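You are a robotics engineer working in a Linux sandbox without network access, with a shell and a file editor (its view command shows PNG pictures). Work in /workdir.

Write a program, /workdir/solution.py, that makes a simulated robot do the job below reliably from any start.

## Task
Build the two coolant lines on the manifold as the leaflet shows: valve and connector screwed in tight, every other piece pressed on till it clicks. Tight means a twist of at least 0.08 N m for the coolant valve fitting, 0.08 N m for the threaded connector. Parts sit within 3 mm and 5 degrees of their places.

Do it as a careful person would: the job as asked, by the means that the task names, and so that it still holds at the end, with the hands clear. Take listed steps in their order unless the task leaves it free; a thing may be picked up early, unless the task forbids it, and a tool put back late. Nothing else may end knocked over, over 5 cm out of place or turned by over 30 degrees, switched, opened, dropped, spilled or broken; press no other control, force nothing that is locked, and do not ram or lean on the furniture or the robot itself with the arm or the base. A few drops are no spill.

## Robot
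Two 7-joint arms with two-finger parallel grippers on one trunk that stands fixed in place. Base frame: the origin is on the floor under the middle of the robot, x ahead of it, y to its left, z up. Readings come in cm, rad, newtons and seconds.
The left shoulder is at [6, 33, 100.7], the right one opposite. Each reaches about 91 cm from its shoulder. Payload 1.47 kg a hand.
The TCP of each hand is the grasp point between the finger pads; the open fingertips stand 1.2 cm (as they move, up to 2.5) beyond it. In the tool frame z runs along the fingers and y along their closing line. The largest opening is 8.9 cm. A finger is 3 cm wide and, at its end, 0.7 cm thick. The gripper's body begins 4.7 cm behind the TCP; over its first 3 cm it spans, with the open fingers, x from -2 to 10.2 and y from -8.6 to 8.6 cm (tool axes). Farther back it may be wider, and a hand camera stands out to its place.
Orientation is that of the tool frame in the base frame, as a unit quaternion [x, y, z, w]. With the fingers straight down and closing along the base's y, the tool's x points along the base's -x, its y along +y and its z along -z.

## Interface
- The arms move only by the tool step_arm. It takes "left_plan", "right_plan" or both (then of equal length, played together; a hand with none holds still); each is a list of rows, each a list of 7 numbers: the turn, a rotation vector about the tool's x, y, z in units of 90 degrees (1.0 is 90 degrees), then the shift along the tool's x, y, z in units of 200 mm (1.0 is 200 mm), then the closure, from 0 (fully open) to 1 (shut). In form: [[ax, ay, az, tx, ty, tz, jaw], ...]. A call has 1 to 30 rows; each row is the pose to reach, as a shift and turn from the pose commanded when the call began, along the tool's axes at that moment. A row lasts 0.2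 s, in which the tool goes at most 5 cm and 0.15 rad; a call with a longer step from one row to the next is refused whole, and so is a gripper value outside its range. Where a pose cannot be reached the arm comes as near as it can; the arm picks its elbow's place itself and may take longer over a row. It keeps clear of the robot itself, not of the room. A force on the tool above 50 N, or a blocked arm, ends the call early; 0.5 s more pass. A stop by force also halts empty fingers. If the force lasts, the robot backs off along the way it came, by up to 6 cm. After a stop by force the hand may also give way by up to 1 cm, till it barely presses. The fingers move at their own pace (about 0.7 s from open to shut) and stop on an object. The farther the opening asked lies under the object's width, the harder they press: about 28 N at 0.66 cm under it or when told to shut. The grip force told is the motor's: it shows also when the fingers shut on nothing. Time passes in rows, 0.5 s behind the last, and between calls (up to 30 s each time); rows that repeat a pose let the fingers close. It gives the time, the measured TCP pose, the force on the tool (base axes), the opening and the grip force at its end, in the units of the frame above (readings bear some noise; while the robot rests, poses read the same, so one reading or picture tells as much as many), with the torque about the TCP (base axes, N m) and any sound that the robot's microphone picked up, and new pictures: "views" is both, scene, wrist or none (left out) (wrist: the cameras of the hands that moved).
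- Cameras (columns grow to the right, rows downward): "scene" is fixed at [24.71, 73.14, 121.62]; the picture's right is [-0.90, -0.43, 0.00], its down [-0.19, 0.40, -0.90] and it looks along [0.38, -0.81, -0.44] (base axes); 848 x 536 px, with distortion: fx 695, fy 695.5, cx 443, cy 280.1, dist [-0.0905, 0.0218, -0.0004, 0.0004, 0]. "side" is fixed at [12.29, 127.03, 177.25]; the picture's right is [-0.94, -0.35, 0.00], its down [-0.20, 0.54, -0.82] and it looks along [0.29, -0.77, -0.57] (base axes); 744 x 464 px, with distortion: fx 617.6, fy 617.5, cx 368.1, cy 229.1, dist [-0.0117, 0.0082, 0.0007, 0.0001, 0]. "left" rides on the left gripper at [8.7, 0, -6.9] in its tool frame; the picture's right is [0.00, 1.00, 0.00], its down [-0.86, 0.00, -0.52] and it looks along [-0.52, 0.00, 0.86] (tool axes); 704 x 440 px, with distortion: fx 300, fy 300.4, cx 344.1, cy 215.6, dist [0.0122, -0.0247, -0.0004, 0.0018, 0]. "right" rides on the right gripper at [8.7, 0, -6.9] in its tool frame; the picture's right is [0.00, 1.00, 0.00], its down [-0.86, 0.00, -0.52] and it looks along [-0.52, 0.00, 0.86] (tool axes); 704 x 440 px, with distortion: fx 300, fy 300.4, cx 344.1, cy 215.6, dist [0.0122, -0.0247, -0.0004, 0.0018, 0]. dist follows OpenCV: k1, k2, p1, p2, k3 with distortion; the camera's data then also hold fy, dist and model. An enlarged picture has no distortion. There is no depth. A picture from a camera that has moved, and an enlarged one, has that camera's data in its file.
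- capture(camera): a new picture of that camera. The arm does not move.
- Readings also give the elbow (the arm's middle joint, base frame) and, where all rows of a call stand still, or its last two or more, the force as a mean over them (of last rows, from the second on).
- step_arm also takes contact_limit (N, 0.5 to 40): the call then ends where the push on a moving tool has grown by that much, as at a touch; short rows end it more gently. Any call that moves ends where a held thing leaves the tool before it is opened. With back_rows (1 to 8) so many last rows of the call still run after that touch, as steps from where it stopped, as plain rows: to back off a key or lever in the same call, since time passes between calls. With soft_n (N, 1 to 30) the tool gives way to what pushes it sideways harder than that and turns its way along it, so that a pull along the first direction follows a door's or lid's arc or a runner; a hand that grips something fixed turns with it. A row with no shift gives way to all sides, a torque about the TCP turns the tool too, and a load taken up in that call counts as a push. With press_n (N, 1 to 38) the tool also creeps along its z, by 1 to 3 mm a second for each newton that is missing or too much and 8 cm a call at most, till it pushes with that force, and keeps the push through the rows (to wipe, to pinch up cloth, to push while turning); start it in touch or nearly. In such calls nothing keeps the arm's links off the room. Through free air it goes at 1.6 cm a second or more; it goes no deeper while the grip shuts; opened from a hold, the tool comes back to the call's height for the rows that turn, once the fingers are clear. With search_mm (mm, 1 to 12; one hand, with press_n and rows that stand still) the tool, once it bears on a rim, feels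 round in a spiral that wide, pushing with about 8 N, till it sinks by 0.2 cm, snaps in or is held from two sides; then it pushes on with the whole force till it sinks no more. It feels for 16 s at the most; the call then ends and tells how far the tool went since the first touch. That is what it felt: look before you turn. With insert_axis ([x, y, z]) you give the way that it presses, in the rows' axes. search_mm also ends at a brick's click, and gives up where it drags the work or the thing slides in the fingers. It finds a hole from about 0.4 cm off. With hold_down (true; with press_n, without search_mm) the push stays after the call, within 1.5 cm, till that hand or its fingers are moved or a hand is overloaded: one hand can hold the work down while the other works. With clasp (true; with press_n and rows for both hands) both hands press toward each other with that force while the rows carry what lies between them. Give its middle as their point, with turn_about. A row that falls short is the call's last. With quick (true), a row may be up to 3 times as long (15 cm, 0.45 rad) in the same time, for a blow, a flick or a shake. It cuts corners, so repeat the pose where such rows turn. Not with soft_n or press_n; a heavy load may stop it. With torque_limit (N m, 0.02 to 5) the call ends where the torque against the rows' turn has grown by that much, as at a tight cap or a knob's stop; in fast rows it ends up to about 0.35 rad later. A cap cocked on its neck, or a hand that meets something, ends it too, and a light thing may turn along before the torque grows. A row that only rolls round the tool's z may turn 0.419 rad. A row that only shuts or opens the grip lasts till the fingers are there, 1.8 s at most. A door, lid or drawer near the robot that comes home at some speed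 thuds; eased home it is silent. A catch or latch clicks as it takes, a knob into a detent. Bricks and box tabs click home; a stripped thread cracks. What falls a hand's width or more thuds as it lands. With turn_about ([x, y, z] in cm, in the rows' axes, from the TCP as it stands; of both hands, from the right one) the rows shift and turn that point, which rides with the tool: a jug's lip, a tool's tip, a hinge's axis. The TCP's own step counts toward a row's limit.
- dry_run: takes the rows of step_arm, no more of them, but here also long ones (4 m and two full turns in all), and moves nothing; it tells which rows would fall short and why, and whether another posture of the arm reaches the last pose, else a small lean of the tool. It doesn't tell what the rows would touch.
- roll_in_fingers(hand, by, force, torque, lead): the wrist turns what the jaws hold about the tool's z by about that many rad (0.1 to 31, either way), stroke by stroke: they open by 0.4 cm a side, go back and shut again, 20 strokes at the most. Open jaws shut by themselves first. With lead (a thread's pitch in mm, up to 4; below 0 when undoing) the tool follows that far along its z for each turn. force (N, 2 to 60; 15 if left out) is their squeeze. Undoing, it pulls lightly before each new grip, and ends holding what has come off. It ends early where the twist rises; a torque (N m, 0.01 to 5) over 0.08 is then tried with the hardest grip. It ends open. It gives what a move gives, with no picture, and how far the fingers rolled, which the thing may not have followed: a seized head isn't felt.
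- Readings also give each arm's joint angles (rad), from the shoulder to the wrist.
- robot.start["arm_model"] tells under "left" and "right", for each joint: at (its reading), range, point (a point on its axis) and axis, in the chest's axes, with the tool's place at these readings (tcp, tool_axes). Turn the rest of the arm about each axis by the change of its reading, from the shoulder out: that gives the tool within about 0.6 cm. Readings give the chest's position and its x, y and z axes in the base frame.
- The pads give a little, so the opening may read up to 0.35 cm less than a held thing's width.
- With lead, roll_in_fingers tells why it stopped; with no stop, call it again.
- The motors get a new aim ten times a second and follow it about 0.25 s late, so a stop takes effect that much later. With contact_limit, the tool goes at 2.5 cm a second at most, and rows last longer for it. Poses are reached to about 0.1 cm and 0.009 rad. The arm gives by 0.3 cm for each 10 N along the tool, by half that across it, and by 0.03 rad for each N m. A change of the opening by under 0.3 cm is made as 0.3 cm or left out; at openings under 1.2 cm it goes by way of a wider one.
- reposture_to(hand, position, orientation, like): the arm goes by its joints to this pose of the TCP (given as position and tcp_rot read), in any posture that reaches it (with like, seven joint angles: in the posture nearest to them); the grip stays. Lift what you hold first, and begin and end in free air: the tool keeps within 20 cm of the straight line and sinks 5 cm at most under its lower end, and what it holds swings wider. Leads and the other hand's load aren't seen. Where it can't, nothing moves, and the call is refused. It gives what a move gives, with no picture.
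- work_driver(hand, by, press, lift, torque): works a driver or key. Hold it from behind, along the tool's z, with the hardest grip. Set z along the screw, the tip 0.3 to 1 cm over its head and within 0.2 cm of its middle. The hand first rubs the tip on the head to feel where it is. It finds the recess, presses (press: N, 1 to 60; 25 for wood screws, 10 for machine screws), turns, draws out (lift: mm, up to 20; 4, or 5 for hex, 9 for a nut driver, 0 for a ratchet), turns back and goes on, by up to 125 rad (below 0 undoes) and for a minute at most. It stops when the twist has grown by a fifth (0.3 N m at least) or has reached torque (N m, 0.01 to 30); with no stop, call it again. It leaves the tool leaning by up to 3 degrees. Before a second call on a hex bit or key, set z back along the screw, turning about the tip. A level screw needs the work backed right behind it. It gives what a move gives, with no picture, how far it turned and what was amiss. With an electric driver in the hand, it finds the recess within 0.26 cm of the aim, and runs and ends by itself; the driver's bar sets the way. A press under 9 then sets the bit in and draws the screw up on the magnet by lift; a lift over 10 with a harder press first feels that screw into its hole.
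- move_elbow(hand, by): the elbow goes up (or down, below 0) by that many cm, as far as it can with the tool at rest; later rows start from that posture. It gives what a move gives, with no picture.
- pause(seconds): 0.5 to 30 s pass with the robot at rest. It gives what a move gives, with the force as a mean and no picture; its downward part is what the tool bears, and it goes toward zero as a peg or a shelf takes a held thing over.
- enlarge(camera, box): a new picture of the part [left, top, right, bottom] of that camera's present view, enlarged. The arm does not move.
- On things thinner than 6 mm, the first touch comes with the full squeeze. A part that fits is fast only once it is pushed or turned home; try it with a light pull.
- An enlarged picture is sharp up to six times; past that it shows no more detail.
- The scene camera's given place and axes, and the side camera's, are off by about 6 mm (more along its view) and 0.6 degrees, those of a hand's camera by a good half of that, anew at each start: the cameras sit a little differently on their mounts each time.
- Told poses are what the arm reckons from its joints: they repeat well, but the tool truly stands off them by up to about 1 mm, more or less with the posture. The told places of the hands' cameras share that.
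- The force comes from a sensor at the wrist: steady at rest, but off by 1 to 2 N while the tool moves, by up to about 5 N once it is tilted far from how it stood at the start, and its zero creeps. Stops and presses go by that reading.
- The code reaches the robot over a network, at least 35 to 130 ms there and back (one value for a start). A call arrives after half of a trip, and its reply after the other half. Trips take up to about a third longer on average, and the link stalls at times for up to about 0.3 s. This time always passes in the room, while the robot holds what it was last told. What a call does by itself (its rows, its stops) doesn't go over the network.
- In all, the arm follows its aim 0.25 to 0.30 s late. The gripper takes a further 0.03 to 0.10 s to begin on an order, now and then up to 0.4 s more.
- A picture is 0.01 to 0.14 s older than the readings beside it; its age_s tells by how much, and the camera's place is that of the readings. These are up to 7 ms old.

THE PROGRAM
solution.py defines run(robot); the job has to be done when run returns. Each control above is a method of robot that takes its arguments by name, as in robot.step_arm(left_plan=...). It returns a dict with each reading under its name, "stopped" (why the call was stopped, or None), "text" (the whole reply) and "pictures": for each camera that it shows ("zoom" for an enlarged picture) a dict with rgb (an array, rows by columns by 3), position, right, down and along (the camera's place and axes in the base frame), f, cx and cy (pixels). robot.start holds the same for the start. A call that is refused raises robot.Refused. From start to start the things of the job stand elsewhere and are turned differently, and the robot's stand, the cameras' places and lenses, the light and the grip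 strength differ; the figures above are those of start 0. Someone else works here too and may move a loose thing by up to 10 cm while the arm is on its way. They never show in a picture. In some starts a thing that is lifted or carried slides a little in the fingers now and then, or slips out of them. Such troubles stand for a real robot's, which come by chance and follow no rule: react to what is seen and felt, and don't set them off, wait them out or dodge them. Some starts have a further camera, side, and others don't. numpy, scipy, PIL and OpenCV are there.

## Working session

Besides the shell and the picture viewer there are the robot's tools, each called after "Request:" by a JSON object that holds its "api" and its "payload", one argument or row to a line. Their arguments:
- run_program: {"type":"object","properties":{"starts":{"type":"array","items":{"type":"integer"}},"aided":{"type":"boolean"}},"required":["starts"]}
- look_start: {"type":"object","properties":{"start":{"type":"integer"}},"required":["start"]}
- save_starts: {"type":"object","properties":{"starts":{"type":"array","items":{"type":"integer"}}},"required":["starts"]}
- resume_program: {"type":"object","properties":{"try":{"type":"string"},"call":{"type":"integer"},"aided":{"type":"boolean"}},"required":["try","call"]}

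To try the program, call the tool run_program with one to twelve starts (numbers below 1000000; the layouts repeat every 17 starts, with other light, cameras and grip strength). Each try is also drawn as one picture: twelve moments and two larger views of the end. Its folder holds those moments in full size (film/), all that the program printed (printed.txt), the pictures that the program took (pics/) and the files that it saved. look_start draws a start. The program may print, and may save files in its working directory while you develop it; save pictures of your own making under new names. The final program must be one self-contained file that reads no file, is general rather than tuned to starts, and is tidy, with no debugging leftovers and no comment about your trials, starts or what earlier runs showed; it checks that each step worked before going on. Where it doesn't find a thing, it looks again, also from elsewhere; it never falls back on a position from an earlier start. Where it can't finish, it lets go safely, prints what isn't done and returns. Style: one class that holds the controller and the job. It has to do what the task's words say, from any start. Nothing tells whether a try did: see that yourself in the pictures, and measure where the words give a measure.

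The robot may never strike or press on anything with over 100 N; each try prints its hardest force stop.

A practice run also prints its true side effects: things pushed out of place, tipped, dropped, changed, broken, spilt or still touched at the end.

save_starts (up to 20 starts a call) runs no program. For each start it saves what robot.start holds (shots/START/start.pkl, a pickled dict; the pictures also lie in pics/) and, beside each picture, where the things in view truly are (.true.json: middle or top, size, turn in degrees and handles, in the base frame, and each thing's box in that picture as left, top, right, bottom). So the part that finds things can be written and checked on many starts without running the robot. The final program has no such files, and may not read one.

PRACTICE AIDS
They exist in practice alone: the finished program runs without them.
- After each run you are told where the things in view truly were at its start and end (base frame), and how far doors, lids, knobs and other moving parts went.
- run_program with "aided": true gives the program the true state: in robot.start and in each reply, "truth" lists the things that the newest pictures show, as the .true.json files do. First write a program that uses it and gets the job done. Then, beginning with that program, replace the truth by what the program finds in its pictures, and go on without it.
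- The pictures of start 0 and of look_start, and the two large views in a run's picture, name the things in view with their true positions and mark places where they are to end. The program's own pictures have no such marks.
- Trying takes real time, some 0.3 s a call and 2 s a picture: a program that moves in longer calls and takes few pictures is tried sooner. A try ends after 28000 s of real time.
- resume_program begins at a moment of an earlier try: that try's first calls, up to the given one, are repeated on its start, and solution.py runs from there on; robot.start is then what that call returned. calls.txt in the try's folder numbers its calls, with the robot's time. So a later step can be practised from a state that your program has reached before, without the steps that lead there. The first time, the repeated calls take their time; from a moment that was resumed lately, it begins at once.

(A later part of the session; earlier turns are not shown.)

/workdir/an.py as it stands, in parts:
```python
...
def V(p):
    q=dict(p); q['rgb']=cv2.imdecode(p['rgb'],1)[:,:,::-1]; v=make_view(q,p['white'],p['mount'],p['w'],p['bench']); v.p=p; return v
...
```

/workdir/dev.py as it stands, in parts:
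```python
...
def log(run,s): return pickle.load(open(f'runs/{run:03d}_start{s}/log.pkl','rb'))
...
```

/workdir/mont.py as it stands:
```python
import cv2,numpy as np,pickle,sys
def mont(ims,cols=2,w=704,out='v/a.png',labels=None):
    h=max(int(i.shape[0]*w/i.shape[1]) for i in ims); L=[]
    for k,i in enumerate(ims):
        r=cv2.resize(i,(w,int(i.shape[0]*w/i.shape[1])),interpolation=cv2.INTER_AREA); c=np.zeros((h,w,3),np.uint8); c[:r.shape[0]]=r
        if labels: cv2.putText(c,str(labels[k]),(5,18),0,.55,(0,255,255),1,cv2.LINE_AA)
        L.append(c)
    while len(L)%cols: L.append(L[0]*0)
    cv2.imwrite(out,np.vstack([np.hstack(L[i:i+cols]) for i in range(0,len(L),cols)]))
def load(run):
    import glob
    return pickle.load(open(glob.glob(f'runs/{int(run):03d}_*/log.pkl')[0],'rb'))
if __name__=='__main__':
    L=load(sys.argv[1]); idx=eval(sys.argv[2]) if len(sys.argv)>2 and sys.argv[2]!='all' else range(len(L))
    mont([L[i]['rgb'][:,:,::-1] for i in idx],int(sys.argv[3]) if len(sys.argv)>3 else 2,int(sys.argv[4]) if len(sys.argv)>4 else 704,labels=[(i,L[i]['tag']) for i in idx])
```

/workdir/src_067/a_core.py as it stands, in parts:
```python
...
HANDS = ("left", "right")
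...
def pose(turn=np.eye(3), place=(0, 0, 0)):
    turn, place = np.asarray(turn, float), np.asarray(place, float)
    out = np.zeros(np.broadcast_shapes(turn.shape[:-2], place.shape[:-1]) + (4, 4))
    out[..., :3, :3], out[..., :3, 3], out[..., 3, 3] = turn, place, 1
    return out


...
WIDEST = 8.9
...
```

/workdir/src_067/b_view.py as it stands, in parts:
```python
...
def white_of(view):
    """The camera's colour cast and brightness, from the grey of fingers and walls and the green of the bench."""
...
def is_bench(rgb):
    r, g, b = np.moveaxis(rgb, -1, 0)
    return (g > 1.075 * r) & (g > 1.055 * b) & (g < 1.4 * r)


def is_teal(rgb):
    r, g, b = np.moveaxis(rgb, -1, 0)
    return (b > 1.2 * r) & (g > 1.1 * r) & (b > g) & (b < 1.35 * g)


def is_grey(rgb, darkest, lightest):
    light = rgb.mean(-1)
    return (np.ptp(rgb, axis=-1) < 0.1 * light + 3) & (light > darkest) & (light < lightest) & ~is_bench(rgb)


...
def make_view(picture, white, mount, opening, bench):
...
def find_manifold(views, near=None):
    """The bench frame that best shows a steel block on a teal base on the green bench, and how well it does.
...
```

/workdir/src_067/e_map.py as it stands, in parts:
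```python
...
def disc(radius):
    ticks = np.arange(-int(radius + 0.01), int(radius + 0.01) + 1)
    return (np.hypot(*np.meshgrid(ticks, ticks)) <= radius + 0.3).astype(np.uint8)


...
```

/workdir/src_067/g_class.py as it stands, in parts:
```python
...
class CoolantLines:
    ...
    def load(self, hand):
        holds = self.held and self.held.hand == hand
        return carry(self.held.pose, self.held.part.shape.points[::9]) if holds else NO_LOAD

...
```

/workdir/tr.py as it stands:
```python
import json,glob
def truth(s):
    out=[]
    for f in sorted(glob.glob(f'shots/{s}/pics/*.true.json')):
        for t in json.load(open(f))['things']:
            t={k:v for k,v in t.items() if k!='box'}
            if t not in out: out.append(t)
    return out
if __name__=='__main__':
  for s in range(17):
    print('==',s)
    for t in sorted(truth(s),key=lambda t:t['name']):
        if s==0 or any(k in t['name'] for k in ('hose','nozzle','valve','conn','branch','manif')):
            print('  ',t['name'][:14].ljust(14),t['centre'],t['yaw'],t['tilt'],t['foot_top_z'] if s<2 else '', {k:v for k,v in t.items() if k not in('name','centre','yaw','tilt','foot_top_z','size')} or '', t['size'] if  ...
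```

```bash
cd /workdir && cat src/b_view.py; cat an.py | head -60
```

```text
# ---------------------------------------------------------------- pictures

def white_of(view):
    """The camera's colour cast and brightness, from the grey of fingers and walls and the green of the bench."""
    white = np.median(view.soft[cv2.erode((~view.open).astype(np.uint8), disc(14)) > 0], 0)
    pixels = cv2.GaussianBlur(view.rgb, (0, 0), 1.5)[::4, ::4].reshape(-1, 3)
    pixels = pixels[pixels.mean(1) > 50]
    for _ in range(3):
        seen = pixels / white
        grey = pixels[np.ptp(seen, axis=1) < 0.06 * seen.mean(1)]
        white = np.median(grey / grey.mean(1, keepdims=True), 0) if len(grey) else white
    seen = pixels / white
    bench = seen[is_bench(seen), 1]
    return white * np.median(bench if len(bench) else seen[:, 1]) / 100


def is_bench(rgb):
    r, g, b = np.moveaxis(rgb, -1, 0)
    return (g > 1.075 * r) & (g > 1.055 * b) & (g < 1.4 * r)


def is_teal(rgb):
    r, g, b = np.moveaxis(rgb, -1, 0)
    return (b > 1.2 * r) & (g > 1.1 * r) & (b > g) & (b < 1.35 * g)


def is_grey(rgb, darkest, lightest):
    light = rgb.mean(-1)
    return (np.ptp(rgb, axis=-1) < 0.1 * light + 3) & (light > darkest) & (light < lightest) & ~is_bench(rgb)


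def project(view, points):
    seen = carry(view.to_camera, points)
    return view.centre + view.focal * seen[..., :2] / np.maximum(seen[..., 2:], 0.5)


def rays(view, pixels):
    """The directions in which pixels look, with a depth of one."""
    flat = (np.asarray(pixels, float) - view.centre) / view.focal
    return np.concatenate([flat, np.ones_like(flat[..., :1])], -1) @ view.to_camera[:3, :3]


def on_level(view, pixels, height):
    ray = rays(view, pixels)
    return view.eye + ray * (height - view.eye[2]) / np.minimum(ray[..., 2:], -1e-3)


def sample(view, image, points):
    """An image's values where a grid of points appears in it; zero outside."""
    at = project(view, points).astype(np.float32)
    return cv2.remap(np.asarray(image, np.float32), at[..., 0], at[..., 1], cv2.INTER_LINEAR)


def mounted(view, mount):
    """Sets a view's camera from its told pose and the mount's error: a turn and a shift."""
    camera = view.told @ pose(rot(mount[:3]), mount[3:6])
    view.eye, view.to_camera = camera[:3, 3], inverse(camera)
    return view


def make_view(picture, white, mount, opening, bench):
    rgb, focal, centre = picture["rgb"], picture["f"], np.array([picture["cx"], picture["cy"]])
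    if "dist" in picture:
        lens = np.array([[focal, 0, centre[0]], [0, focal, centre[1]], [0, 0, 1]])
        rgb = cv2.undistort(rgb, lens, np.array(picture["dist"], float))
    axes = rot(rot_vector(np.array([picture["right"], picture["down"], picture["along"]]).T))
    view = mounted(Record(rgb=(rgb / white).astype(np.float32), told=inverse(bench) @ pose(axes, picture["position"]),
                          focal=focal, centre=centre, glare=(rgb.max(-1) > 248) & (rgb.min(-1) > 80), paints={}), mount)
    view.soft = cv2.GaussianBlur(view.rgb, (0, 0), 0.9)
    hidden = np.zeros(rgb.shape[:2], np.uint8)
    side, tip = opening / 2, fingertip(opening)
    for sign in (1, -1):
        for low, high in (((-1.8, side - 0.25, tip - 4.5), (1.8, side + 1.5, tip + 0.3)),
                          ((-1.8, side - 0.25, -5), (1.8, side + 3.5, tip - 3.7))):
            corners = carry(view.told @ inverse(CAMERA), np.array(list(product(*zip(low, high)))) * [1, sign, 1])
            cv2.fillConvexPoly(hidden, cv2.convexHull(project(view, corners).astype(np.int32)), 1)
    view.open = hidden == 0
    return view


# ---------------------------------------------------------------- the manifold

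BASE_HALF, BASE_TOP = (3.5, 7.0), 1.2
BLOCK_HALF, BLOCK_TOP = (1.7, 5.5), 3.6
INLET_REACH = 3.9
PORTS, PORT_RADIUS = np.array([(0, 3.6, BLOCK_TOP), (0, -3.6, BLOCK_TOP)]), 0.68
SCREWS = np.array([(x, y, 1.25) for x in (-2.7, 2.7) for y in (-6.1, 6.1)])


def find_manifold(views, near=None):
    """The bench frame that best shows a steel block on a teal base on the green bench, and how well it does.

    With a frame given as near, that one is only made more exact.
    """
    def outline(half, height):
        points = box_points((-half[0], -half[1], -9), (half[0], half[1], 9), 1.5)
        return points[points[:, 2] == 0] + height * Z

    marks = [box_points((-1.3, -5.1, BLOCK_TOP), (1.3, 5.1, BLOCK_TOP), 1.5), outline((3.0, 6.6), BASE_TOP),
             outline((4.4, 7.9), 0)]
    maps = [[cv2.GaussianBlur((mask & view.open).astype(np.float32), (0, 0), 1)
             for mask in (is_grey(view.soft, 85, 300), is_teal(view.soft), is_bench(view.soft))] for view in views]

    def best_of(frames):
        score = 1.0
        for i, weight in enumerate((0.5, 0.25, 0.25)):
            points = carry(frames, marks[i])
            score = score * (sum(sample(view, images[i], points).mean(1) for view, images in zip(views, maps))
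                             / (sum(sample(view, view.open, points).mean(1) for view in views) + 0.3)) ** weight
        return score.max(), frames[score.argmax()]

    found = [] if near is None else [best_of(near[None])]
    for view, (steel, teal, _) in zip(views, maps if near is None else ()):
        spots = np.argwhere((steel[::3, ::3] > 0.8) & (cv2.blur(teal, (41, 41))[::3, ::3] > 0.12))[:, ::-1] * 3
        spots = spots[::len(spots) // 200 + 1]
        for height in np.arange(61, 90, 4.0) if len(spots) else ():
            places = on_level(view, spots, height + BLOCK_TOP) - BLOCK_TOP * Z
            headings = np.arctan2(places[:, 1], places[:, 0]) + np.radians(np.arange(-80, 81, 10))[:, None]
            found.append(best_of(pose(rot_z(headings), places).reshape(-1, 4, 4)))
    if not found:
        return None, 0.0
    score, best = max(found, key=lambda entry: entry[0])
    steps = np.array(list(product(range(-2, 3), range(-2, 3), range(-2, 3), (-1, 0, 1))))
    for size in (1.6, 0.8, 0.4, 0.2):
        score, best = best_of(pose(rot_z(0.07 * size * steps[:, 3]) @ best[:3, :3], best[:3, 3] + size * steps[:, :3]))
    return best, score


def squared_to_edge(views, bench):
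    """A rough bench frame, turned about its origin till its y runs along the bench's front edge."""
    strip = np.stack(np.meshgrid(np.arange(-24, -5, 0.25), np.arange(-30.0, 50.0), [0.0]), -1)[:, :, 0]
    maps = [(is_bench(view.soft) & view.open, view.open) for view in views]

    def sharpness(frame):
        total = 0.0
        for view, images in zip(views, maps):
            green, seen = (sample(view, image, carry(frame, strip)) for image in images)
            total += ((green[:, 3:] - green[:, :-3]) * seen[:, :-3]).sum(0).max()
        return total

    return max(bench @ pose(rot_z(np.radians(np.arange(-12, 12.1, 0.5)))), key=sharpness)


def find_marks(view, bench, reach):
    """The manifold's screws and ports in a view, as pairs of a bench-frame point and a pixel."""
    step = 0.035
    ticks = step * np.arange(-int((reach + 0.9) / step), int((reach + 0.9) / step) + 1)
    patch = np.stack(np.meshgrid(ticks, ticks, [0.0]), -1)[:, :, 0]
    radius = np.hypot(*np.meshgrid(*[step * np.arange(-24, 25)] * 2))
    screw = np.interp(radius, [0.19, 0.25, 0.42, 0.48], [-0.5, 1, 1, 0])[7:-7, 7:-7].astype(np.float32)
    rim = np.exp(-((radius - PORT_RADIUS) / 0.05) ** 2).astype(np.float32)
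    marks = []
    for point in np.vstack([SCREWS, PORTS]):
        grid = carry(bench, point + patch)
        image = sample(view, view.rgb.mean(-1), grid)
        if point[2] == BLOCK_TOP:
            image = cv2.GaussianBlur(image, (0, 0), 0.8)
            image = np.minimum(np.hypot(*np.gradient(image)), 4).astype(np.float32)
        template = rim if point[2] == BLOCK_TOP else screw
        match = cv2.matchTemplate(image, template, cv2.TM_CCOEFF_NORMED)
        _, best, _, (column, row) = cv2.minMaxLoc(match)
        place = grid[row + len(template) // 2, column + len(template) // 2]
        if best > (0.4 if point[2] == BLOCK_TOP else 0.72) and sample(view, view.open, place[None, None])[0, 0] > 0.9:
            marks.append((point, project(view, place)))
    return marks


def calibrate(views, bench):
    """The bench frame and the error of the camera's mount that agree with all views, and how many marks do."""
    def unpack(values):
        return bench @ pose(rot_z(values[3]), values[:3]), values[4:]

    def misses(values, marks):
        frame, mount = unpack(values)
        out = []
        for view, seen in zip(views, marks):
            mounted(view, mount)
            for point, pixel in seen:
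                point = carry(frame, point)
                out.append((project(view, point) - pixel) * length(point - view.eye) / view.focal)
        return np.concatenate([*out, mount * [10, 10, 10, 0.15, 0.15, 0.1]])

    values = np.zeros(10)
    for reach in (1.4, 0.4):
        marks = [find_marks(view, unpack(values)[0], reach) for view in views]
        for scale in (0.3, 0.05):
            values = least_squares(misses, values, args=(marks,), loss="cauchy", f_scale=scale, x_scale="jac").x
        left = length(misses(values, marks)[:-6].reshape(-1, 2))
    return *unpack(values), int((left < 0.12).sum())


from dev import *
exec(src('src/[a-f]*.py')); exec(src('src/g*.py'))
ALLS=[VALVE,CONNECTOR,SHORT_HOSE,LONG_HOSE,BRANCH,ROUND_NOZZLE,ROUND_NOZZLE,FLAT_NOZZLE]; SH={s.name:s for s in ALLS}
def V(p):
    q=dict(p); q['rgb']=cv2.imdecode(p['rgb'],1)[:,:,::-1]; v=make_view(q,p['white'],p['mount'],p['w'],p['bench']); v.p=p; return v
def parts_of(L): return [Record(shape=SH[n],frame=f) for n,f in L]
def hshow(H):
    im=cv2.applyColorMap((np.sqrt(np.clip(H,0,12)/12)*255).astype(np.uint8),cv2.COLORMAP_TURBO); im[H<0]=0
    return im[70:280][::-1,::-1]
def draw(v,parts=None):
    im=np.clip(v.rgb*1.6,0,255).astype(np.uint8)[:,:,::-1].copy()
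    if parts is None:
        parts=parts_of(v.p['parts'])
        if v.p['held']: parts.append(Record(shape=SH[v.p['held'][0]],frame=v.p['tool']@v.p['held'][1]))
    for p in parts:
        for cc in cv2.findContours(covered(v,[p]),cv2.RETR_LIST,1)[0]: cv2.polylines(im,[cc],True,(255,255,255),1)
    return im
def show(run,s,idx,cols=3,w=500):
    P=log(run,s)['pics']; mont([draw(V(P[i])) for i in idx],cols,w,labels=[f"{i} c{P[i]['n']} {P[i]['tag'][-28:]}" for i in idx])
def listing(run,s):
    print(' '.join(f"{i}:c{p['n']}:{p['tag'].split('/')[-1][:6]}" for i,p in enumerate(log(run,s)['pics']) if p['tag'] not in('survey','calibrate_hand')))
if __name__=='__main__':
    a=sys.argv
    if len(a)==3: listing(int(a[1]),int(a[2]))
    else: show(int(a[1]),int(a[2]),eval(a[3]),*map(int,a[4:]))
```

View /workdir/runs/068_start78/film.png

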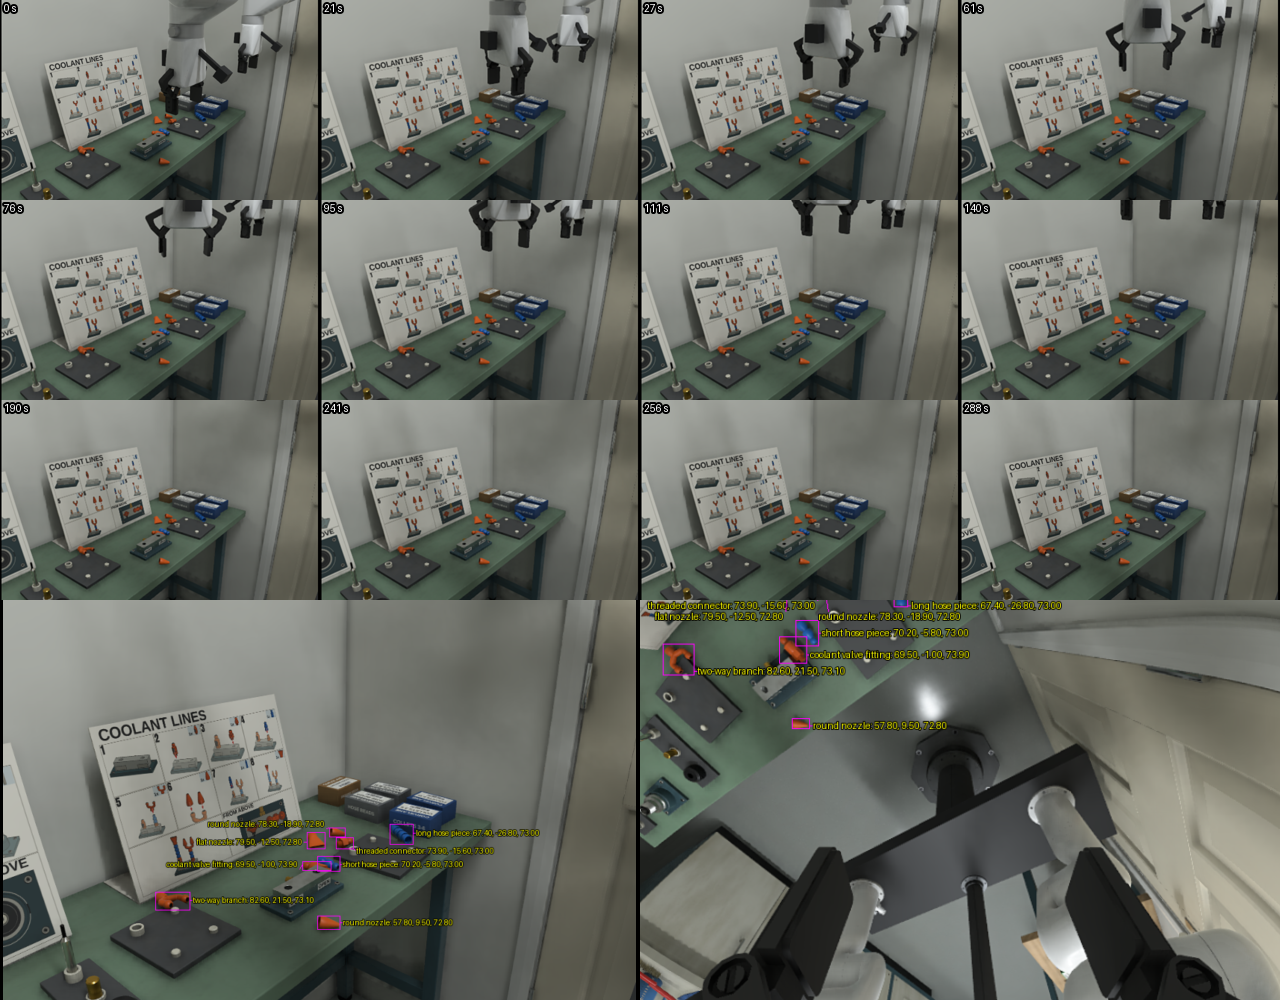

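```bash
cd /workdir && cat > y1.py <<'EOF'
from an import *
L=log(68,78); P=L['pics']
print(len(P), [ (p['n'],p['tag']) for p in P[:8]])
vs=[V(p) for p in P[:8]]
print([p['white'] for p in P[:2]])
ims=[]
for v in vs[:4]:
    im=np.clip(v.rgb*1.6,0,255).astype(np.uint8)[:,:,::-1].copy()
    m=np.zeros_like(im); m[is_bench(v.soft)]=(0,160,0); m[is_teal(v.soft)]=(255,128,0); m[is_grey(v.soft,85,300)]=(220,220,220)
    ims+= [im,m]
mont(ims,2,700)
print(find_manifold(vs[:4])[1], find_manifold(vs[:4])[0])
EOF
python y1.py; cat dbg.py
```

```text
0 []
[]

# ---- development harness
import pickle,time,traceback
STOP=None; TRIES=6; RESUME=None; EXP=None
import io,zlib
_SH={x.name:x for x in(VALVE,CONNECTOR,SHORT_HOSE,LONG_HOSE,BRANCH,ROUND_NOZZLE,FLAT_NOZZLE)}
_KEYS=('step','white','mount','bench','opening','aim','hands','active','ends','lane','resting','steps','loose','held','ground','clicks','state','idle')
class _P(pickle.Pickler):
    def persistent_id(s,o):
        if o is Record: return 'Record'
        return o.name if isinstance(o,Record) and hasattr(o,'skin') else None
class _U(pickle.Unpickler):
    def persistent_load(s,n): return Record if n=='Record' else _SH[n]
def _save(s):
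    d={k:getattr(s,k) for k in _KEYS}; d['state']={k:v for k,v in d['state'].items() if k not in('pictures','text')}
    b=io.BytesIO(); _P(b).dump(d); return zlib.compress(b.getvalue(),1)
def _load(s,b):
    for k,v in _U(io.BytesIO(zlib.decompress(b))).load().items(): setattr(s,k,v)
    s.remap()
    for st in s.steps:
        if not hasattr(st,'fast'): st.fast=st.done

def tell(s,tag,name):
    import builtins
    h=s.active; s.N[0]+=1; T=s.robot.capture(camera=h)['truth']
    m=f"{tag} {[(t['name'][:5],*t['centre'],t['yaw'],t['tilt']) for t in T if any(n in t['name'] for n in name.split()) and t['centre'][2]>75.5]} w{s.width(h)} F{s.borne(h)}"
    builtins.print(m); s.LOG('TRUTH '+m)
def _wrap(s,name,show=None):
    f=getattr(s,name)
    def g(*a,**k):
        t=time.process_time(); d=' '.join(x.shape.name if hasattr(x,'shape') and hasattr(x.shape,'name') else x for x in a if isinstance(x,str) or isinstance(x,Record))
        name=='lies_ready' or s.LOG(f"> {name} {d}"); s.tag.append(name)
        if name not in('close_views','lies_ready'): s.STATES[s.N[0]]=_save(s)
        try: r=f(*a,**k)
        finally: s.tag.pop()
        if show: s.LOG(f"< {name} {d} {show(r)} cpu{time.process_time()-t:.1f}")
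        return r
    setattr(s,name,g)
def run(robot):
    np.set_printoptions(precision=2,suppress=True,linewidth=200)
    if RESUME: robot.start['pictures']={h:robot.capture(camera=h)['pictures'][h] for h in HANDS}
    s=CoolantLines(robot); pics=[]; lines=[]; s.tag=['top']; N=[0]; snaps=[]
    s.STATES={}; s.N=N
    s.LOG=lambda m: lines.append(f"[{N[0]}] {m}")
    raw=s.call
    def call(c,**k):
        N[0]+=1
        try: r=raw(c,**k)
        except Setback:
            s.LOG(f"refused {c} {k} from {s.joints(k.get('hand','left'))}"); raise
        h=k.get('hand') or k.get('camera') or ('left' if 'left_plan' in k else 'right')
        if c=='enlarge':
            p=dict(r['pictures']['zoom']); p['rgb']=cv2.imencode('.jpg',p['rgb'][:,:,::-1],[1,97,cv2.IMWRITE_JPEG_SAMPLING_FACTOR,0x111111])[1]
            p.update(hand=h,tag='/'.join(s.tag[1:]),w=s.width(h),bench=s.bench[h],mount=s.mount[h],white=s.white[h],n=N[0],tool=s.tool(h),truth=r.get('truth'),
                     parts=[(q.shape.name,q.frame.copy()) for q in s.loose+s.built()],held=s.held and (s.held.part.shape.name,s.held.pose.copy())); pics.append(p)
        elif c!='capture':
            ex=[l for l in r['text'].splitlines() if not l.startswith(('left','right','clock','chest'))]
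            s.LOG(f"   {c[:4]} {h[0]} { {a:b for a,b in k.items() if a in('contact_limit','press_n','search_mm','torque_limit')} or ''} p{s.tool(h)[:3,3]} F{np.array(r[h+'_ft_force'])@s.bench[h][:3,:3]} Tz{r[h+'_ft_torque'][2]} w{s.width(h)} g{r[h+'_gripper_force']} {' '.join(ex).replace('the force on the tool changed by as much as was asked','TOUCH').split('; the commanded pose')[0][:230]} {' '.join(l for l in ex if 'heard' in l)}")
        return r
    s.call=call
    rr=s.rows
    def rows(h,steps,**o):
        r=rr(h,steps,**o); e=inverse(s.bench[h])@s.aim[h]; lines[-1]+=f" aim-p{(e-s.tool(h))[:3,3]} n{len(steps)} q{s.joints(h)}"; return r
    s.rows=rows
    ga=s.go_along
    def go_along(h,way):
        k=len(lines); ok=ga(h,way); lines[k:]=[f"[{N[0]}]    go {h[0]} n{len(way)} {'' if ok else 'STRAYED'} p{s.tool(h)[:3,3]} q{s.joints(h)} dq{abs(s.joints(h)-way[-1]).max():.2f}"]; return ok
    s.go_along=go_along
    be=s.bring_elbow
    def bring_elbow(h,J):
        k=len(lines); z=s.state[h+'_elbow'][2]; p=s.tool(h); be(h,J)
        if len(lines)>k: lines[k:]=[f"[{N[0]}]    elbow {s.state[h+'_elbow'][2]-z:.1f} moved{length((p-s.tool(h))[:3,3]):.2f} q{s.joints(h)} dq{abs(s.joints(h)-J).max():.2f}"]
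    s.bring_elbow=bring_elbow
    P=lambda p: p and f"{p.hand} merit{p.merit:.2f} val{p.value:.2f} w{p.width:.2f} d{p.depth:.2f} z{p.tool[:3,2]} axis{p.held[:3,2]} foot{p.held[:3,3]}"
    for n in('gather','aim_branch','nudge','move_aside','uncover','turn_valve_on','take','lay_down','set_on','screw_in','tighten','turn_in_port','press_on','recover','close_views','carry_out'): _wrap(s,n)
    _wrap(s,'calibrate_hand',lambda r:[(h,s.bench[h][:3,3]) for h in s.hands])
    def sv(r): snaps.append((s.ground,[(q.shape.name,q.frame.copy()) for q in s.loose],dict(s.bench),s.lane,list(s.hands))); return [(q.shape.name[:3],round(q.score,2)) for q in s.loose]
    _wrap(s,'survey',sv); _wrap(s,'lies_ready')
    _wrap(s,'check_hold',lambda r:f"axis{s.held.pose[:3,2]} x{s.held.pose[:3,0]} foot{s.held.pose[:3,3]}")
    _wrap(s,'examine',lambda r:{k:round(float(v),3) for k,v in vars(r).items()})
    for n in('fitting_pinch','moving_pinch'):
        def mk(f,n=n):
            def g(*a):
                r=f(*a)
                if s.tag[-1]!='lies_ready': s.LOG(f"  {n} {P(r)}")
                return r
            return g
        setattr(s,n,mk(getattr(s,n)))
    import builtins
    globals()['print']=lambda *a:(s.LOG('!! '+' '.join(map(str,a))),builtins.print(f'[{N[0]}]',*a))
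    globals()['ATTEMPTS']=TRIES
    if STOP is not None:
        class Halt(BaseException): pass
        f=s.carry_out
        def co(step):
            if s.steps.index(step)>=STOP: raise Halt()
            f(step)
        s.carry_out=co
    try:
        if RESUME:
            import base64
            _load(s,base64.b64decode(RESUME[1])); N[0]=(globals().get("AT") or RESUME[0])+2
            if EXP: EXP(s,robot)
            else: s.build(); s.withdraw()
        else: s.run()
    except BaseException as e:
        if type(e).__name__!='Halt': builtins.print(traceback.format_exc()[-900:])
    builtins.print('calls',N[0],'clock',round(s.state['clock']),'cpu',round(time.process_time()))
    open('trace.txt','w').write('\n'.join(lines)); pickle.dump(dict(pics=pics,snaps=snaps,states=s.STATES),open('log.pkl','wb'))Traceback (most recent call last):
  File "/workdir/y1.py", line 11, in <module>
    mont(ims,2,700)
    ~~~~^^^^^^^^^^^
  File "/workdir/mont.py", line 3, in mont
    h=max(int(i.shape[0]*w/i.shape[1]) for i in ims); L=[]
ValueError: max() iterable argument is empty
```

View /workdir/v/a.png

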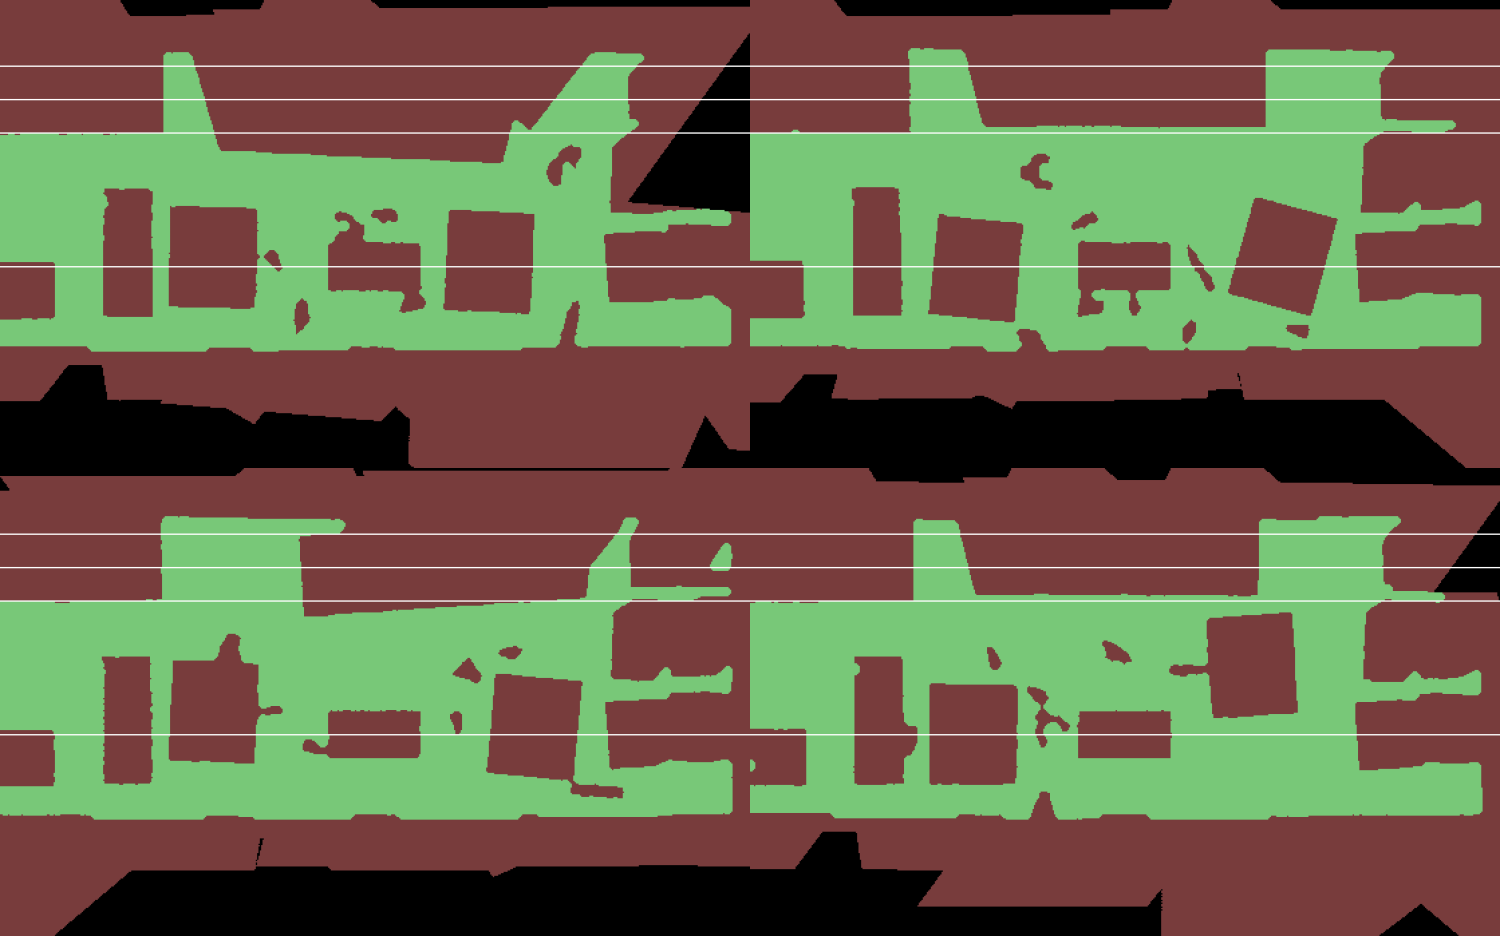

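```bash
cd /workdir && ls runs/068_start78/pics | head -12; cat runs/068_start78/pics/$(ls runs/068_start78/pics | grep json | head -1); cat dev.py; ls shots | tr '\n' ' '; grep -l find_manifold *.py
```

```text
000_left.json
000_left.png
000_right.json
000_right.png
000_scene.json
000_scene.png
000_side.json
000_side.png
002_left.json
002_left.png
004_right.json
004_right.png
{"position": [38.01, 15.91, 104.1], "right": [0.0022, 1.0, -0.0], "down": [0.8557, -0.0018, 0.5175], "along": [0.5175, -0.0011, -0.8557], "f": 300.0, "cx": 344.1, "cy": 215.6, "fy": 300.4, "dist": [0.0122, -0.0247, -0.0004, 0.0018, 0], "model": "radial", "age_s": 0.056}import pickle,sys,time,glob,json,numpy as np
np.set_printoptions(precision=3,suppress=True,linewidth=160)
from tr import truth
from mont import mont
def src(pat='src/*.py'): return ''.join(open(f).read() for f in sorted(glob.glob(pat)))
def start(s): return pickle.load(open(f'shots/{s}/start.pkl','rb'))
class Mock:
    """ideal arm, no pictures"""
    def __init__(s,st,G): s.start=st; s.G=G; s.arms={h:G['arm_geometry'](st,h) for h in('left','right')}; s.n=0
    def reposture_to(s,hand,position,orientation,like):
        s.n+=1; return {'stopped':None,hand+'_position':position,hand+'_tcp_rot':orientation,hand+'_joint angles':like}
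    def step_arm(s,**k): return {'stopped':None}
    def enlarge(s,camera,box): return {'pictures':{'zoom':s.start['pictures'][camera]}}
    Refused=RuntimeError
def log(run,s): return pickle.load(open(f'runs/{run:03d}_start{s}/log.pkl','rb'))
class Mock2(Mock):
    """min-norm arm"""
    def bind(s,c): s.c=c; s.rows=0; s.el=[]
    def reply(s,h,q):
        G=s.G; T=G['forward'](s.arms[h],q)[0]
        return {'stopped':None,'text':'',h+'_position':T[:3,3],h+'_tcp_rot':G['Rotation'].from_matrix(T[:3,:3]).as_quat(),h+'_joint angles':q}
    def step_arm(s,**k):
        G=s.G; h='left' if 'left_plan' in k else 'right'; R=np.array(k[h+'_plan']); s.rows+=len(R); s.n+=1
        T=s.c.aim[h]@G['pose'](G['rot'](R[:,:3]*np.pi/2),R[:,3:6]*20); A=np.concatenate([s.c.aim[h][None],T]); d,a=G['apart'](A[:-1],A[1:]); assert d.max()<5 and a.max()<0.15 and len(R)<=30,(d.max(),a.max())
        return s.reply(h,_follow(G,s.arms[h],s.c.joints(h),np.concatenate([T,T[-1:]]))[-1])
    def move_elbow(s,hand,by):
        G=s.G; arm=s.arms[hand]; q=s.c.joints(hand); T=G['forward'](arm,q)[0]; z=lambda q:G['forward'](arm,q)[1][...,0,2]; goal=z(q)+by; s.el.append(round(by,1))
        for _ in range(100):
            g=(z(q+1e-4*np.eye(7))-z(q)); n=_follow(G,arm,q+0.05*np.sign(by)*g/np.linalg.norm(g),[T])[-1]-q
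            p=_follow(G,arm,q+0.03*n/np.linalg.norm(n),[T])[-1]
            if (z(p)-z(q))*by<=0 or (goal-z(q))*by<=0: break
            q=p
        return s.reply(hand,q)
def _follow(G,arm,q,T):
    for t in T: q=G['steer'](arm,q[None],t[None],4)[0]
    return [q]
0 1 10 11 12 13 14 15 16 2 20 3 32 35 4 43 44 45 46 47 48 49 5 50 51 52 53 54 55 56 57 58 59 6 7 8 9 e6.py
solution.py
t10.py
t2.py
t4.py
t5.py
t7.py
t8.py
t9.py
w2.py
w4.py
w5.py
w6.py
y1.py
```

```bash
cd /workdir && cat w5.py w6.py | head -60; cat > y1.py <<'EOF'
from an import *
def pic(f):
    p=json.load(open(f+'.json')); p['rgb']=cv2.imread(f+'.png')[:,:,::-1]; return p
def first_views(run,s,n=6):
    d=f'runs/{run:03d}_start{s}/pics/'
    fs=sorted(f[:-4] for f in glob.glob(d+'*.png') if 'left' in f or 'right' in f)[:n]
    W={h:white_of(make_view(pic(d+'000_'+h),1,np.zeros(6),WIDEST,pose())) for h in HANDS}
    return [make_view(pic(f),W['left' if 'left' in f else 'right'],np.zeros(6),WIDEST,pose()) for f in fs],W
if __name__=='__main__':
    vs,W=first_views(68,78); print(W)
    ims=[]
    for v in vs[:4]:
        im=np.clip(v.rgb*1.6,0,255).astype(np.uint8)[:,:,::-1].copy()
        m=np.zeros_like(im); m[is_bench(v.soft)]=(0,160,0); m[is_teal(v.soft)]=(255,128,0); m[is_grey(v.soft,85,300)]=(220,220,220)
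        ims+= [im,m]
    mont(ims,2,700)
    print(find_manifold(vs))
EOF
python y1.py
```

```text
from w2 import *
def two(s):
    out=f"{s:2d}"
    for n in(6,10):
        views=[Record(**v) for v in pickle.load(open(f'runs/062_start{s}/views.pkl','rb'))][:n]; T=TB[s%17]; t=time.process_time()
        b,sc=find_manifold(views); b2=squared_to_edge(views,b); t=time.process_time()-t; e=inverse(T)@b2
        ends=bench_ends(views,b2)
        for v in views:
            m=np.zeros(v.open.shape,np.uint8); cv2.fillConvexPoly(m,cv2.convexHull(project(v,carry(T,box_points((-4,-8,0),(4,8,4),20))).astype(np.int32)),1); v.open=v.open&(m==0)
        f,fs=find_manifold(views)
        out+=f" | sc{sc:.2f} false{fs:.2f}@{(inverse(T)@f)[:3,3].round()} e{e[:3,3].round(1)} yaw{np.degrees(yaw_of(e)):4.1f} {ends} t{t:.0f}"
    return out
if __name__=='__main__':
    with Pool(2) as p:
        for r in p.map(two,[32,20,6,7,2,49,44,10]): print(r)
from w2 import *
def comps(views,F):
    def outline(half,height):
        p=box_points((-half[0],-half[1],-9),(half[0],half[1],9),1.5); return p[p[:,2]==0]+height*Z
    marks=[box_points((-1.3,-5.1,BLOCK_TOP),(1.3,5.1,BLOCK_TOP),1.5),outline((3.0,6.6),BASE_TOP),outline((4.4,7.9),0)]
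    out=[]
    for i,p in enumerate(marks):
        P=carry(F,p)[None]
        out.append(sum(sample(v,(is_grey(v.soft,85,300),is_teal(v.soft),is_bench(v.soft))[i]&v.open,P).mean() for v in views)/(sum(sample(v,v.open,P).mean() for v in views)+0.3))
    return np.round(out,2)
def two(s):
    views=[Record(**v) for v in pickle.load(open(f'runs/062_start{s}/views.pkl','rb'))][:6]; T=TB[s%17]
    b,sc=find_manifold(views); a=comps(views,b)
    for v in views:
        m=np.zeros(v.open.shape,np.uint8); cv2.fillConvexPoly(m,cv2.convexHull(project(v,carry(T,box_points((-4,-8,0),(4,8,4),20))).astype(np.int32)),1); v.open=v.open&(m==0)
    f,fs=find_manifold(views)
    return f"{s} {sc:.2f} {a} {fs:.2f} {comps(views,f)}"
if __name__=='__main__':
    with Pool(2) as p:
        for r in p.map(two,[32,20,6,7,2,49,44,10]): print(r)
{'left': array([0.944, 0.929, 0.816], dtype=float32), 'right': array([0.999, 1.05 , 1.005], dtype=float32)}
(array([[ 1.   ,  0.006,  0.   , 67.518],
       [-0.006,  1.   ,  0.   ,  5.668],
       [ 0.   ,  0.   ,  1.   , 72.2  ],
       [ 0.   ,  0.   ,  0.   ,  1.   ]]), np.float32(0.5156999))
```

View /workdir/v/a.png

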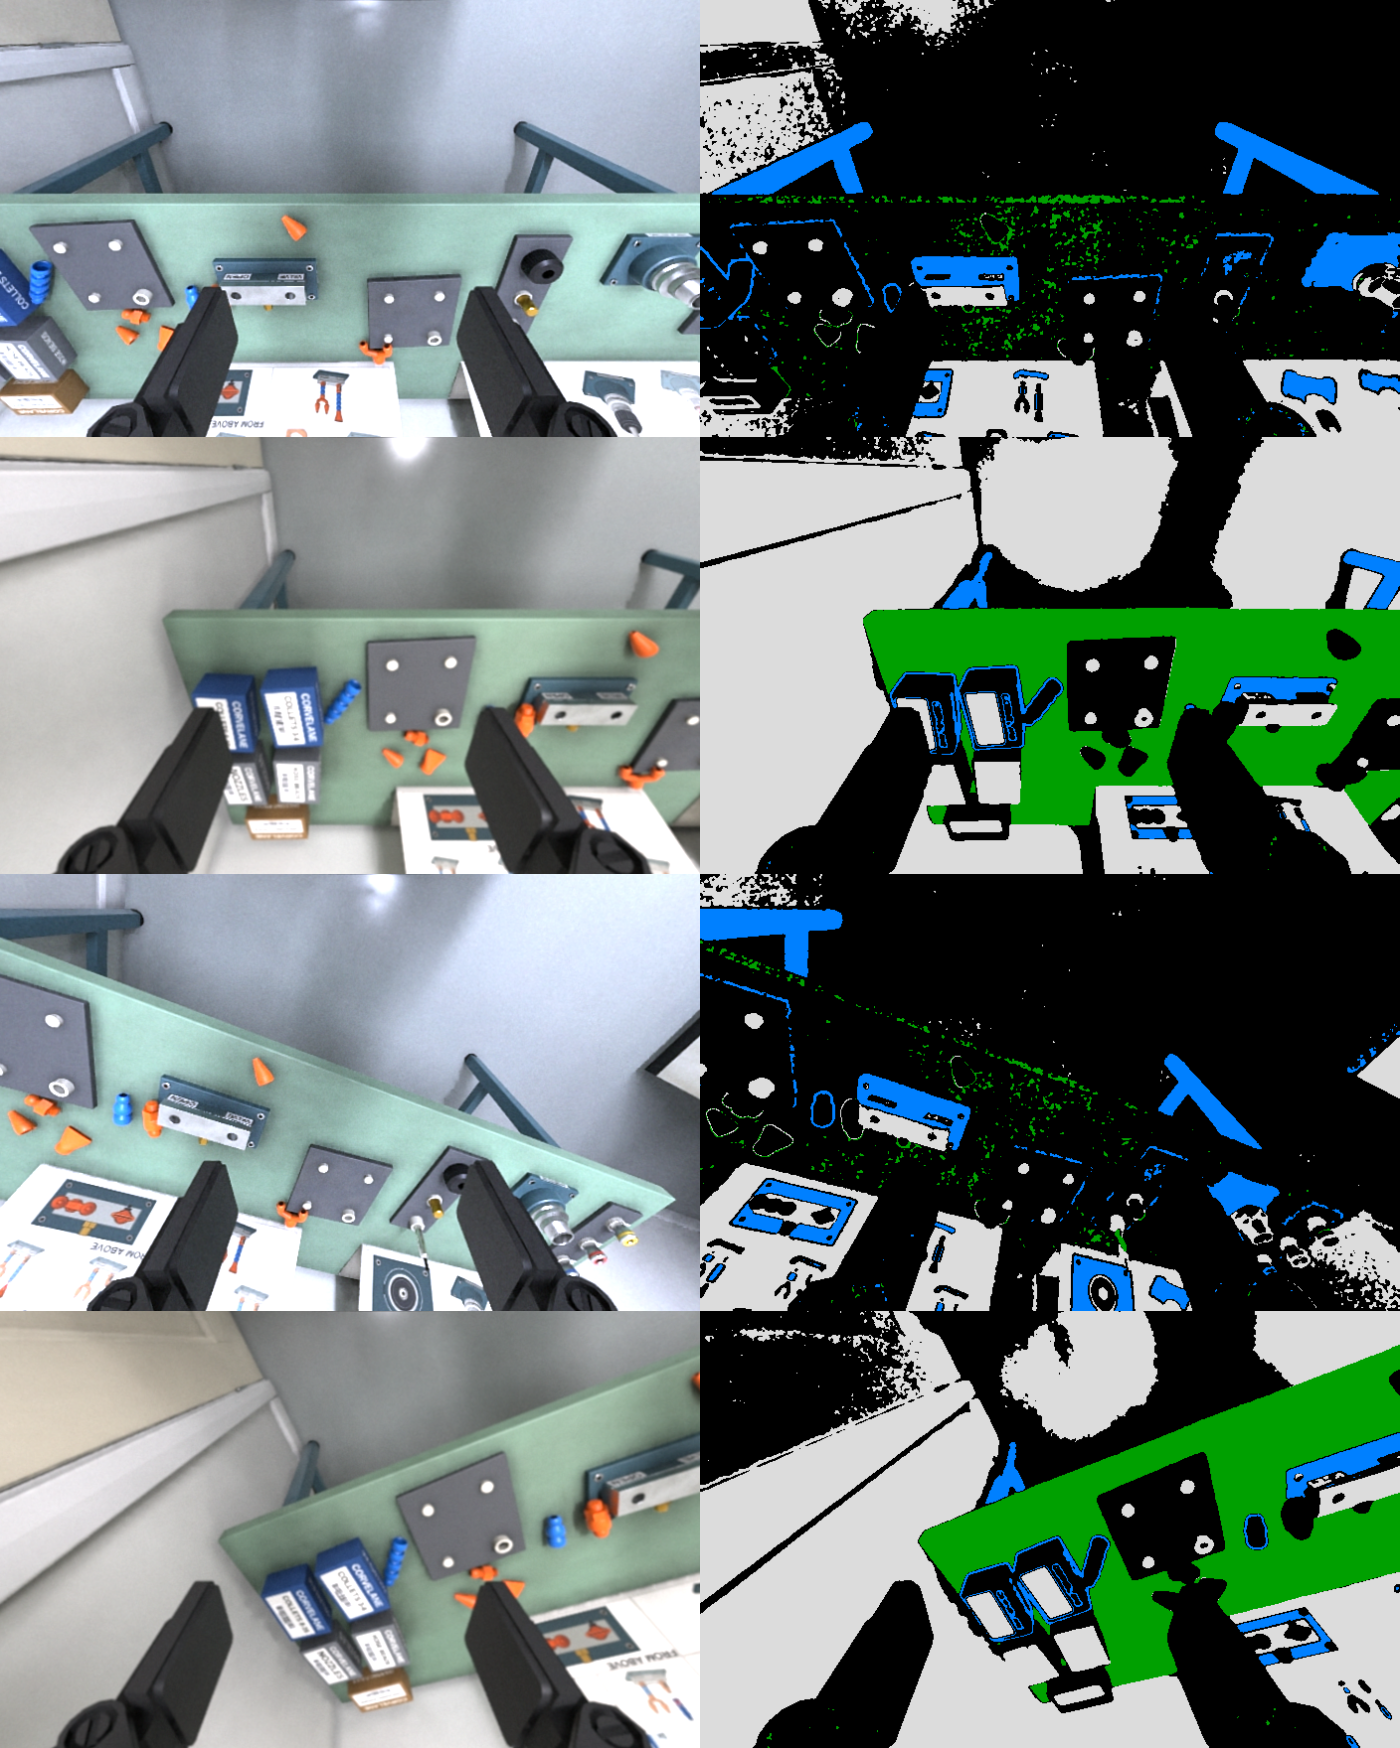

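Request:
{"api": "save_starts", "payload": {
  "starts": [5000,5001,5002,5003,5004,5005,5006,5007,5008,5009,5010,5011,5012,5013,5014,5015,5016,5017,5018,5019]
}}

```text
shots/5000: start.pkl, pics/000_scene.true.json, pics/000_right.true.json, pics/000_left.true.json, pics/000_side.true.json
shots/5001: start.pkl, pics/000_scene.true.json, pics/000_right.true.json, pics/000_left.true.json, pics/000_side.true.json
shots/5002: start.pkl, pics/000_scene.true.json, pics/000_right.true.json, pics/000_left.true.json, pics/000_side.true.json
shots/5003: start.pkl, pics/000_scene.true.json, pics/000_right.true.json, pics/000_left.true.json, pics/000_side.true.json
shots/5004: start.pkl, pics/000_scene.true.json, pics/000_right.true.json, pics/000_left.true.json, pics/000_side.true.json
shots/5005: start.pkl, pics/000_scene.true.json, pics/000_right.true.json, pics/000_left.true.json, pics/000_side.true.json
shots/5006: start.pkl, pics/000_scene.true.json, pics/000_right.true.json, pics/000_left.true.json, pics/000_side.true.json
shots/5007: start.pkl, pics/000_scene.true.json, pics/000_right.true.json, pics/000_left.true.json, pics/000_side.true.json
shots/5008: start.pkl, pics/000_scene.true.json, pics/000_right.true.json, pics/000_left.true.json, pics/000_side.true.json
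shots/5009: start.pkl, pics/000_scene.true.json, pics/000_right.true.json, pics/000_left.true.json, pics/000_side.true.json
shots/5010: start.pkl, pics/000_scene.true.json, pics/000_right.true.json, pics/000_left.true.json, pics/000_side.true.json
shots/5011: start.pkl, pics/000_scene.true.json, pics/000_right.true.json, pics/000_left.true.json, pics/000_side.true.json
shots/5012: start.pkl, pics/000_scene.true.json, pics/000_right.true.json, pics/000_left.true.json, pics/000_side.true.json
shots/5013: start.pkl, pics/000_scene.true.json, pics/000_right.true.json, pics/000_left.true.json, pics/000_side.true.json
shots/5014: start.pkl, pics/000_scene.true.json, pics/000_right.true.json, pics/000_left.true.json, pics/000_side.true.json
shots/5015: start.pkl, pics/000_scene.true.json, pics/000_right.true.json, pics/000_left.true.json, pics/000_side.true.json
shots/5016: start.pkl, pics/000_scene.true.json, pics/000_right.true.json, pics/000_left.true.json, pics/000_side.true.json
shots/5017: start.pkl, pics/000_scene.true.json, pics/000_right.true.json, pics/000_left.true.json, pics/000_side.true.json
shots/5018: start.pkl, pics/000_scene.true.json, pics/000_right.true.json, pics/000_left.true.json, pics/000_side.true.json
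shots/5019: start.pkl, pics/000_scene.true.json, pics/000_right.true.json, pics/000_left.true.json, pics/000_side.true.json
```

```bash
cd /workdir && cat > y2.py <<'EOF'
from y1 import *
import re,os
def sources():
    D={}
    for d in sorted(glob.glob('runs/*_start*')):
        n=int(d.split('start')[1])
        if os.path.exists(d+'/pics/000_left.json') and n not in D:
            if json.load(open(d+'/pics/000_left.json'))['along'][2]<-0.8: D[n]=d+'/pics/000_'
    for d in glob.glob('shots/*'):
        n=int(d.split('/')[1]); f=glob.glob(d+'/pics/*left.png')
        if f: D[n]=f[0][:-8]
    return dict(sorted(D.items()))
def raw(f): return make_view(pic(f),1,np.zeros(6),WIDEST,pose())
if __name__=='__main__':
    D=sources(); print(len(D)); R=[]
    for n,f in D.items():
        for h in HANDS:
            v=raw(f+h); w=white_of(v)
            fing=np.median(v.soft[cv2.erode((~v.open).astype(np.uint8),disc(14))>0],0)
            px=cv2.GaussianBlur(v.rgb,(0,0),1.5)[v.open]; px=px[px.mean(1)>35]
            s=px/fing; gr=s[:,1]/np.sqrt(s[:,0]*s[:,2])
            b=px[(gr>1.1)&(abs(np.log(s[:,2]/s[:,0]))<0.25)]
            B=np.median(b/b[:,1:2],0) if len(b) else np.ones(3)
            R.append((n,h[0],len(b),*(B/(w/w[1]))[[0,2]],*(B/(fing/fing[1]))[[0,2]],fing[1],np.median(b[:,1])))
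    A=np.array([r[2:] for r in R],float)
    for q in (0,1,5,25,50,75,95,99,100): print(q,np.percentile(A,q,0))
    m=np.median(A,0)
    for r in R:
        if abs(r[3]-m[1])>0.025 or abs(r[4]-m[2])>0.025: print(r[:3],np.round(r[3:],3))
EOF
python y2.py
```

```text
98
0 [ 0.     0.834  0.867  0.823  0.85  23.268    nan]
1 [29756.85      0.837     0.868     0.827     0.856    24.436       nan]
5 [44933.25      0.849     0.87      0.83      0.861    27.818       nan]
25 [51802.        0.854     0.874     0.836     0.875    33.917       nan]
50 [58479.5       0.858     0.877     0.84      0.883    37.859       nan]
75 [69617.5       0.86      0.881     0.845     0.893    41.65        nan]
95 [88263.25      0.863     0.895     0.854     0.906    47.786       nan]
99 [118446.25       0.865      0.899      0.873      0.914     50.63         nan]
100 [130614.         0.984      1.138      1.045      1.202     60.08         nan]
(78, 'l', 0) [ 0.984  1.138  1.045  1.202 45.798    nan]
numpy/_core/fromnumeric.py:3860: RuntimeWarning: Mean of empty slice.
  return _methods._mean(a, axis=axis, dtype=dtype,
numpy/_core/_methods.py:144: RuntimeWarning: invalid value encountered in divide
  ret = ret.dtype.type(ret / rcount)
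```

```bash
cd /workdir && cat > y3.py <<'EOF'
from y2 import *
ims=[]
for n,h in ((78,'left'),(78,'right')):
    v=raw(f'runs/068_start{n}/pics/000_'+h); m=cv2.erode((~v.open).astype(np.uint8),disc(14))>0
    print(m.sum(),np.median(v.soft[m],0),np.percentile(v.soft[m].mean(1),[5,25,50,75,95]), v.soft[220:240,300:400].mean((0,1)),v.soft[50:100,400:500].mean((0,1)))
    im=v.rgb.astype(np.uint8)[:,:,::-1].copy()
    for mm in (m,~v.open): cv2.drawContours(im,cv2.findContours(mm.astype(np.uint8),cv2.RETR_LIST,1)[0],-1,(0,0,255),1)
    ims.append(im)
mont(ims,2,700)
EOF
python y3.py
```

```text
40873 [43.826 45.798 38.112] [ 17.144  31.446  44.266 105.814 199.251] [81.223 92.276 76.164] [106.489 111.303 107.985]
40873 [34.409 36.147 33.799] [ 16.6    31.325  34.768 106.067 190.95 ] [76.731 90.082 82.615] [87.907 95.032 90.699]
```

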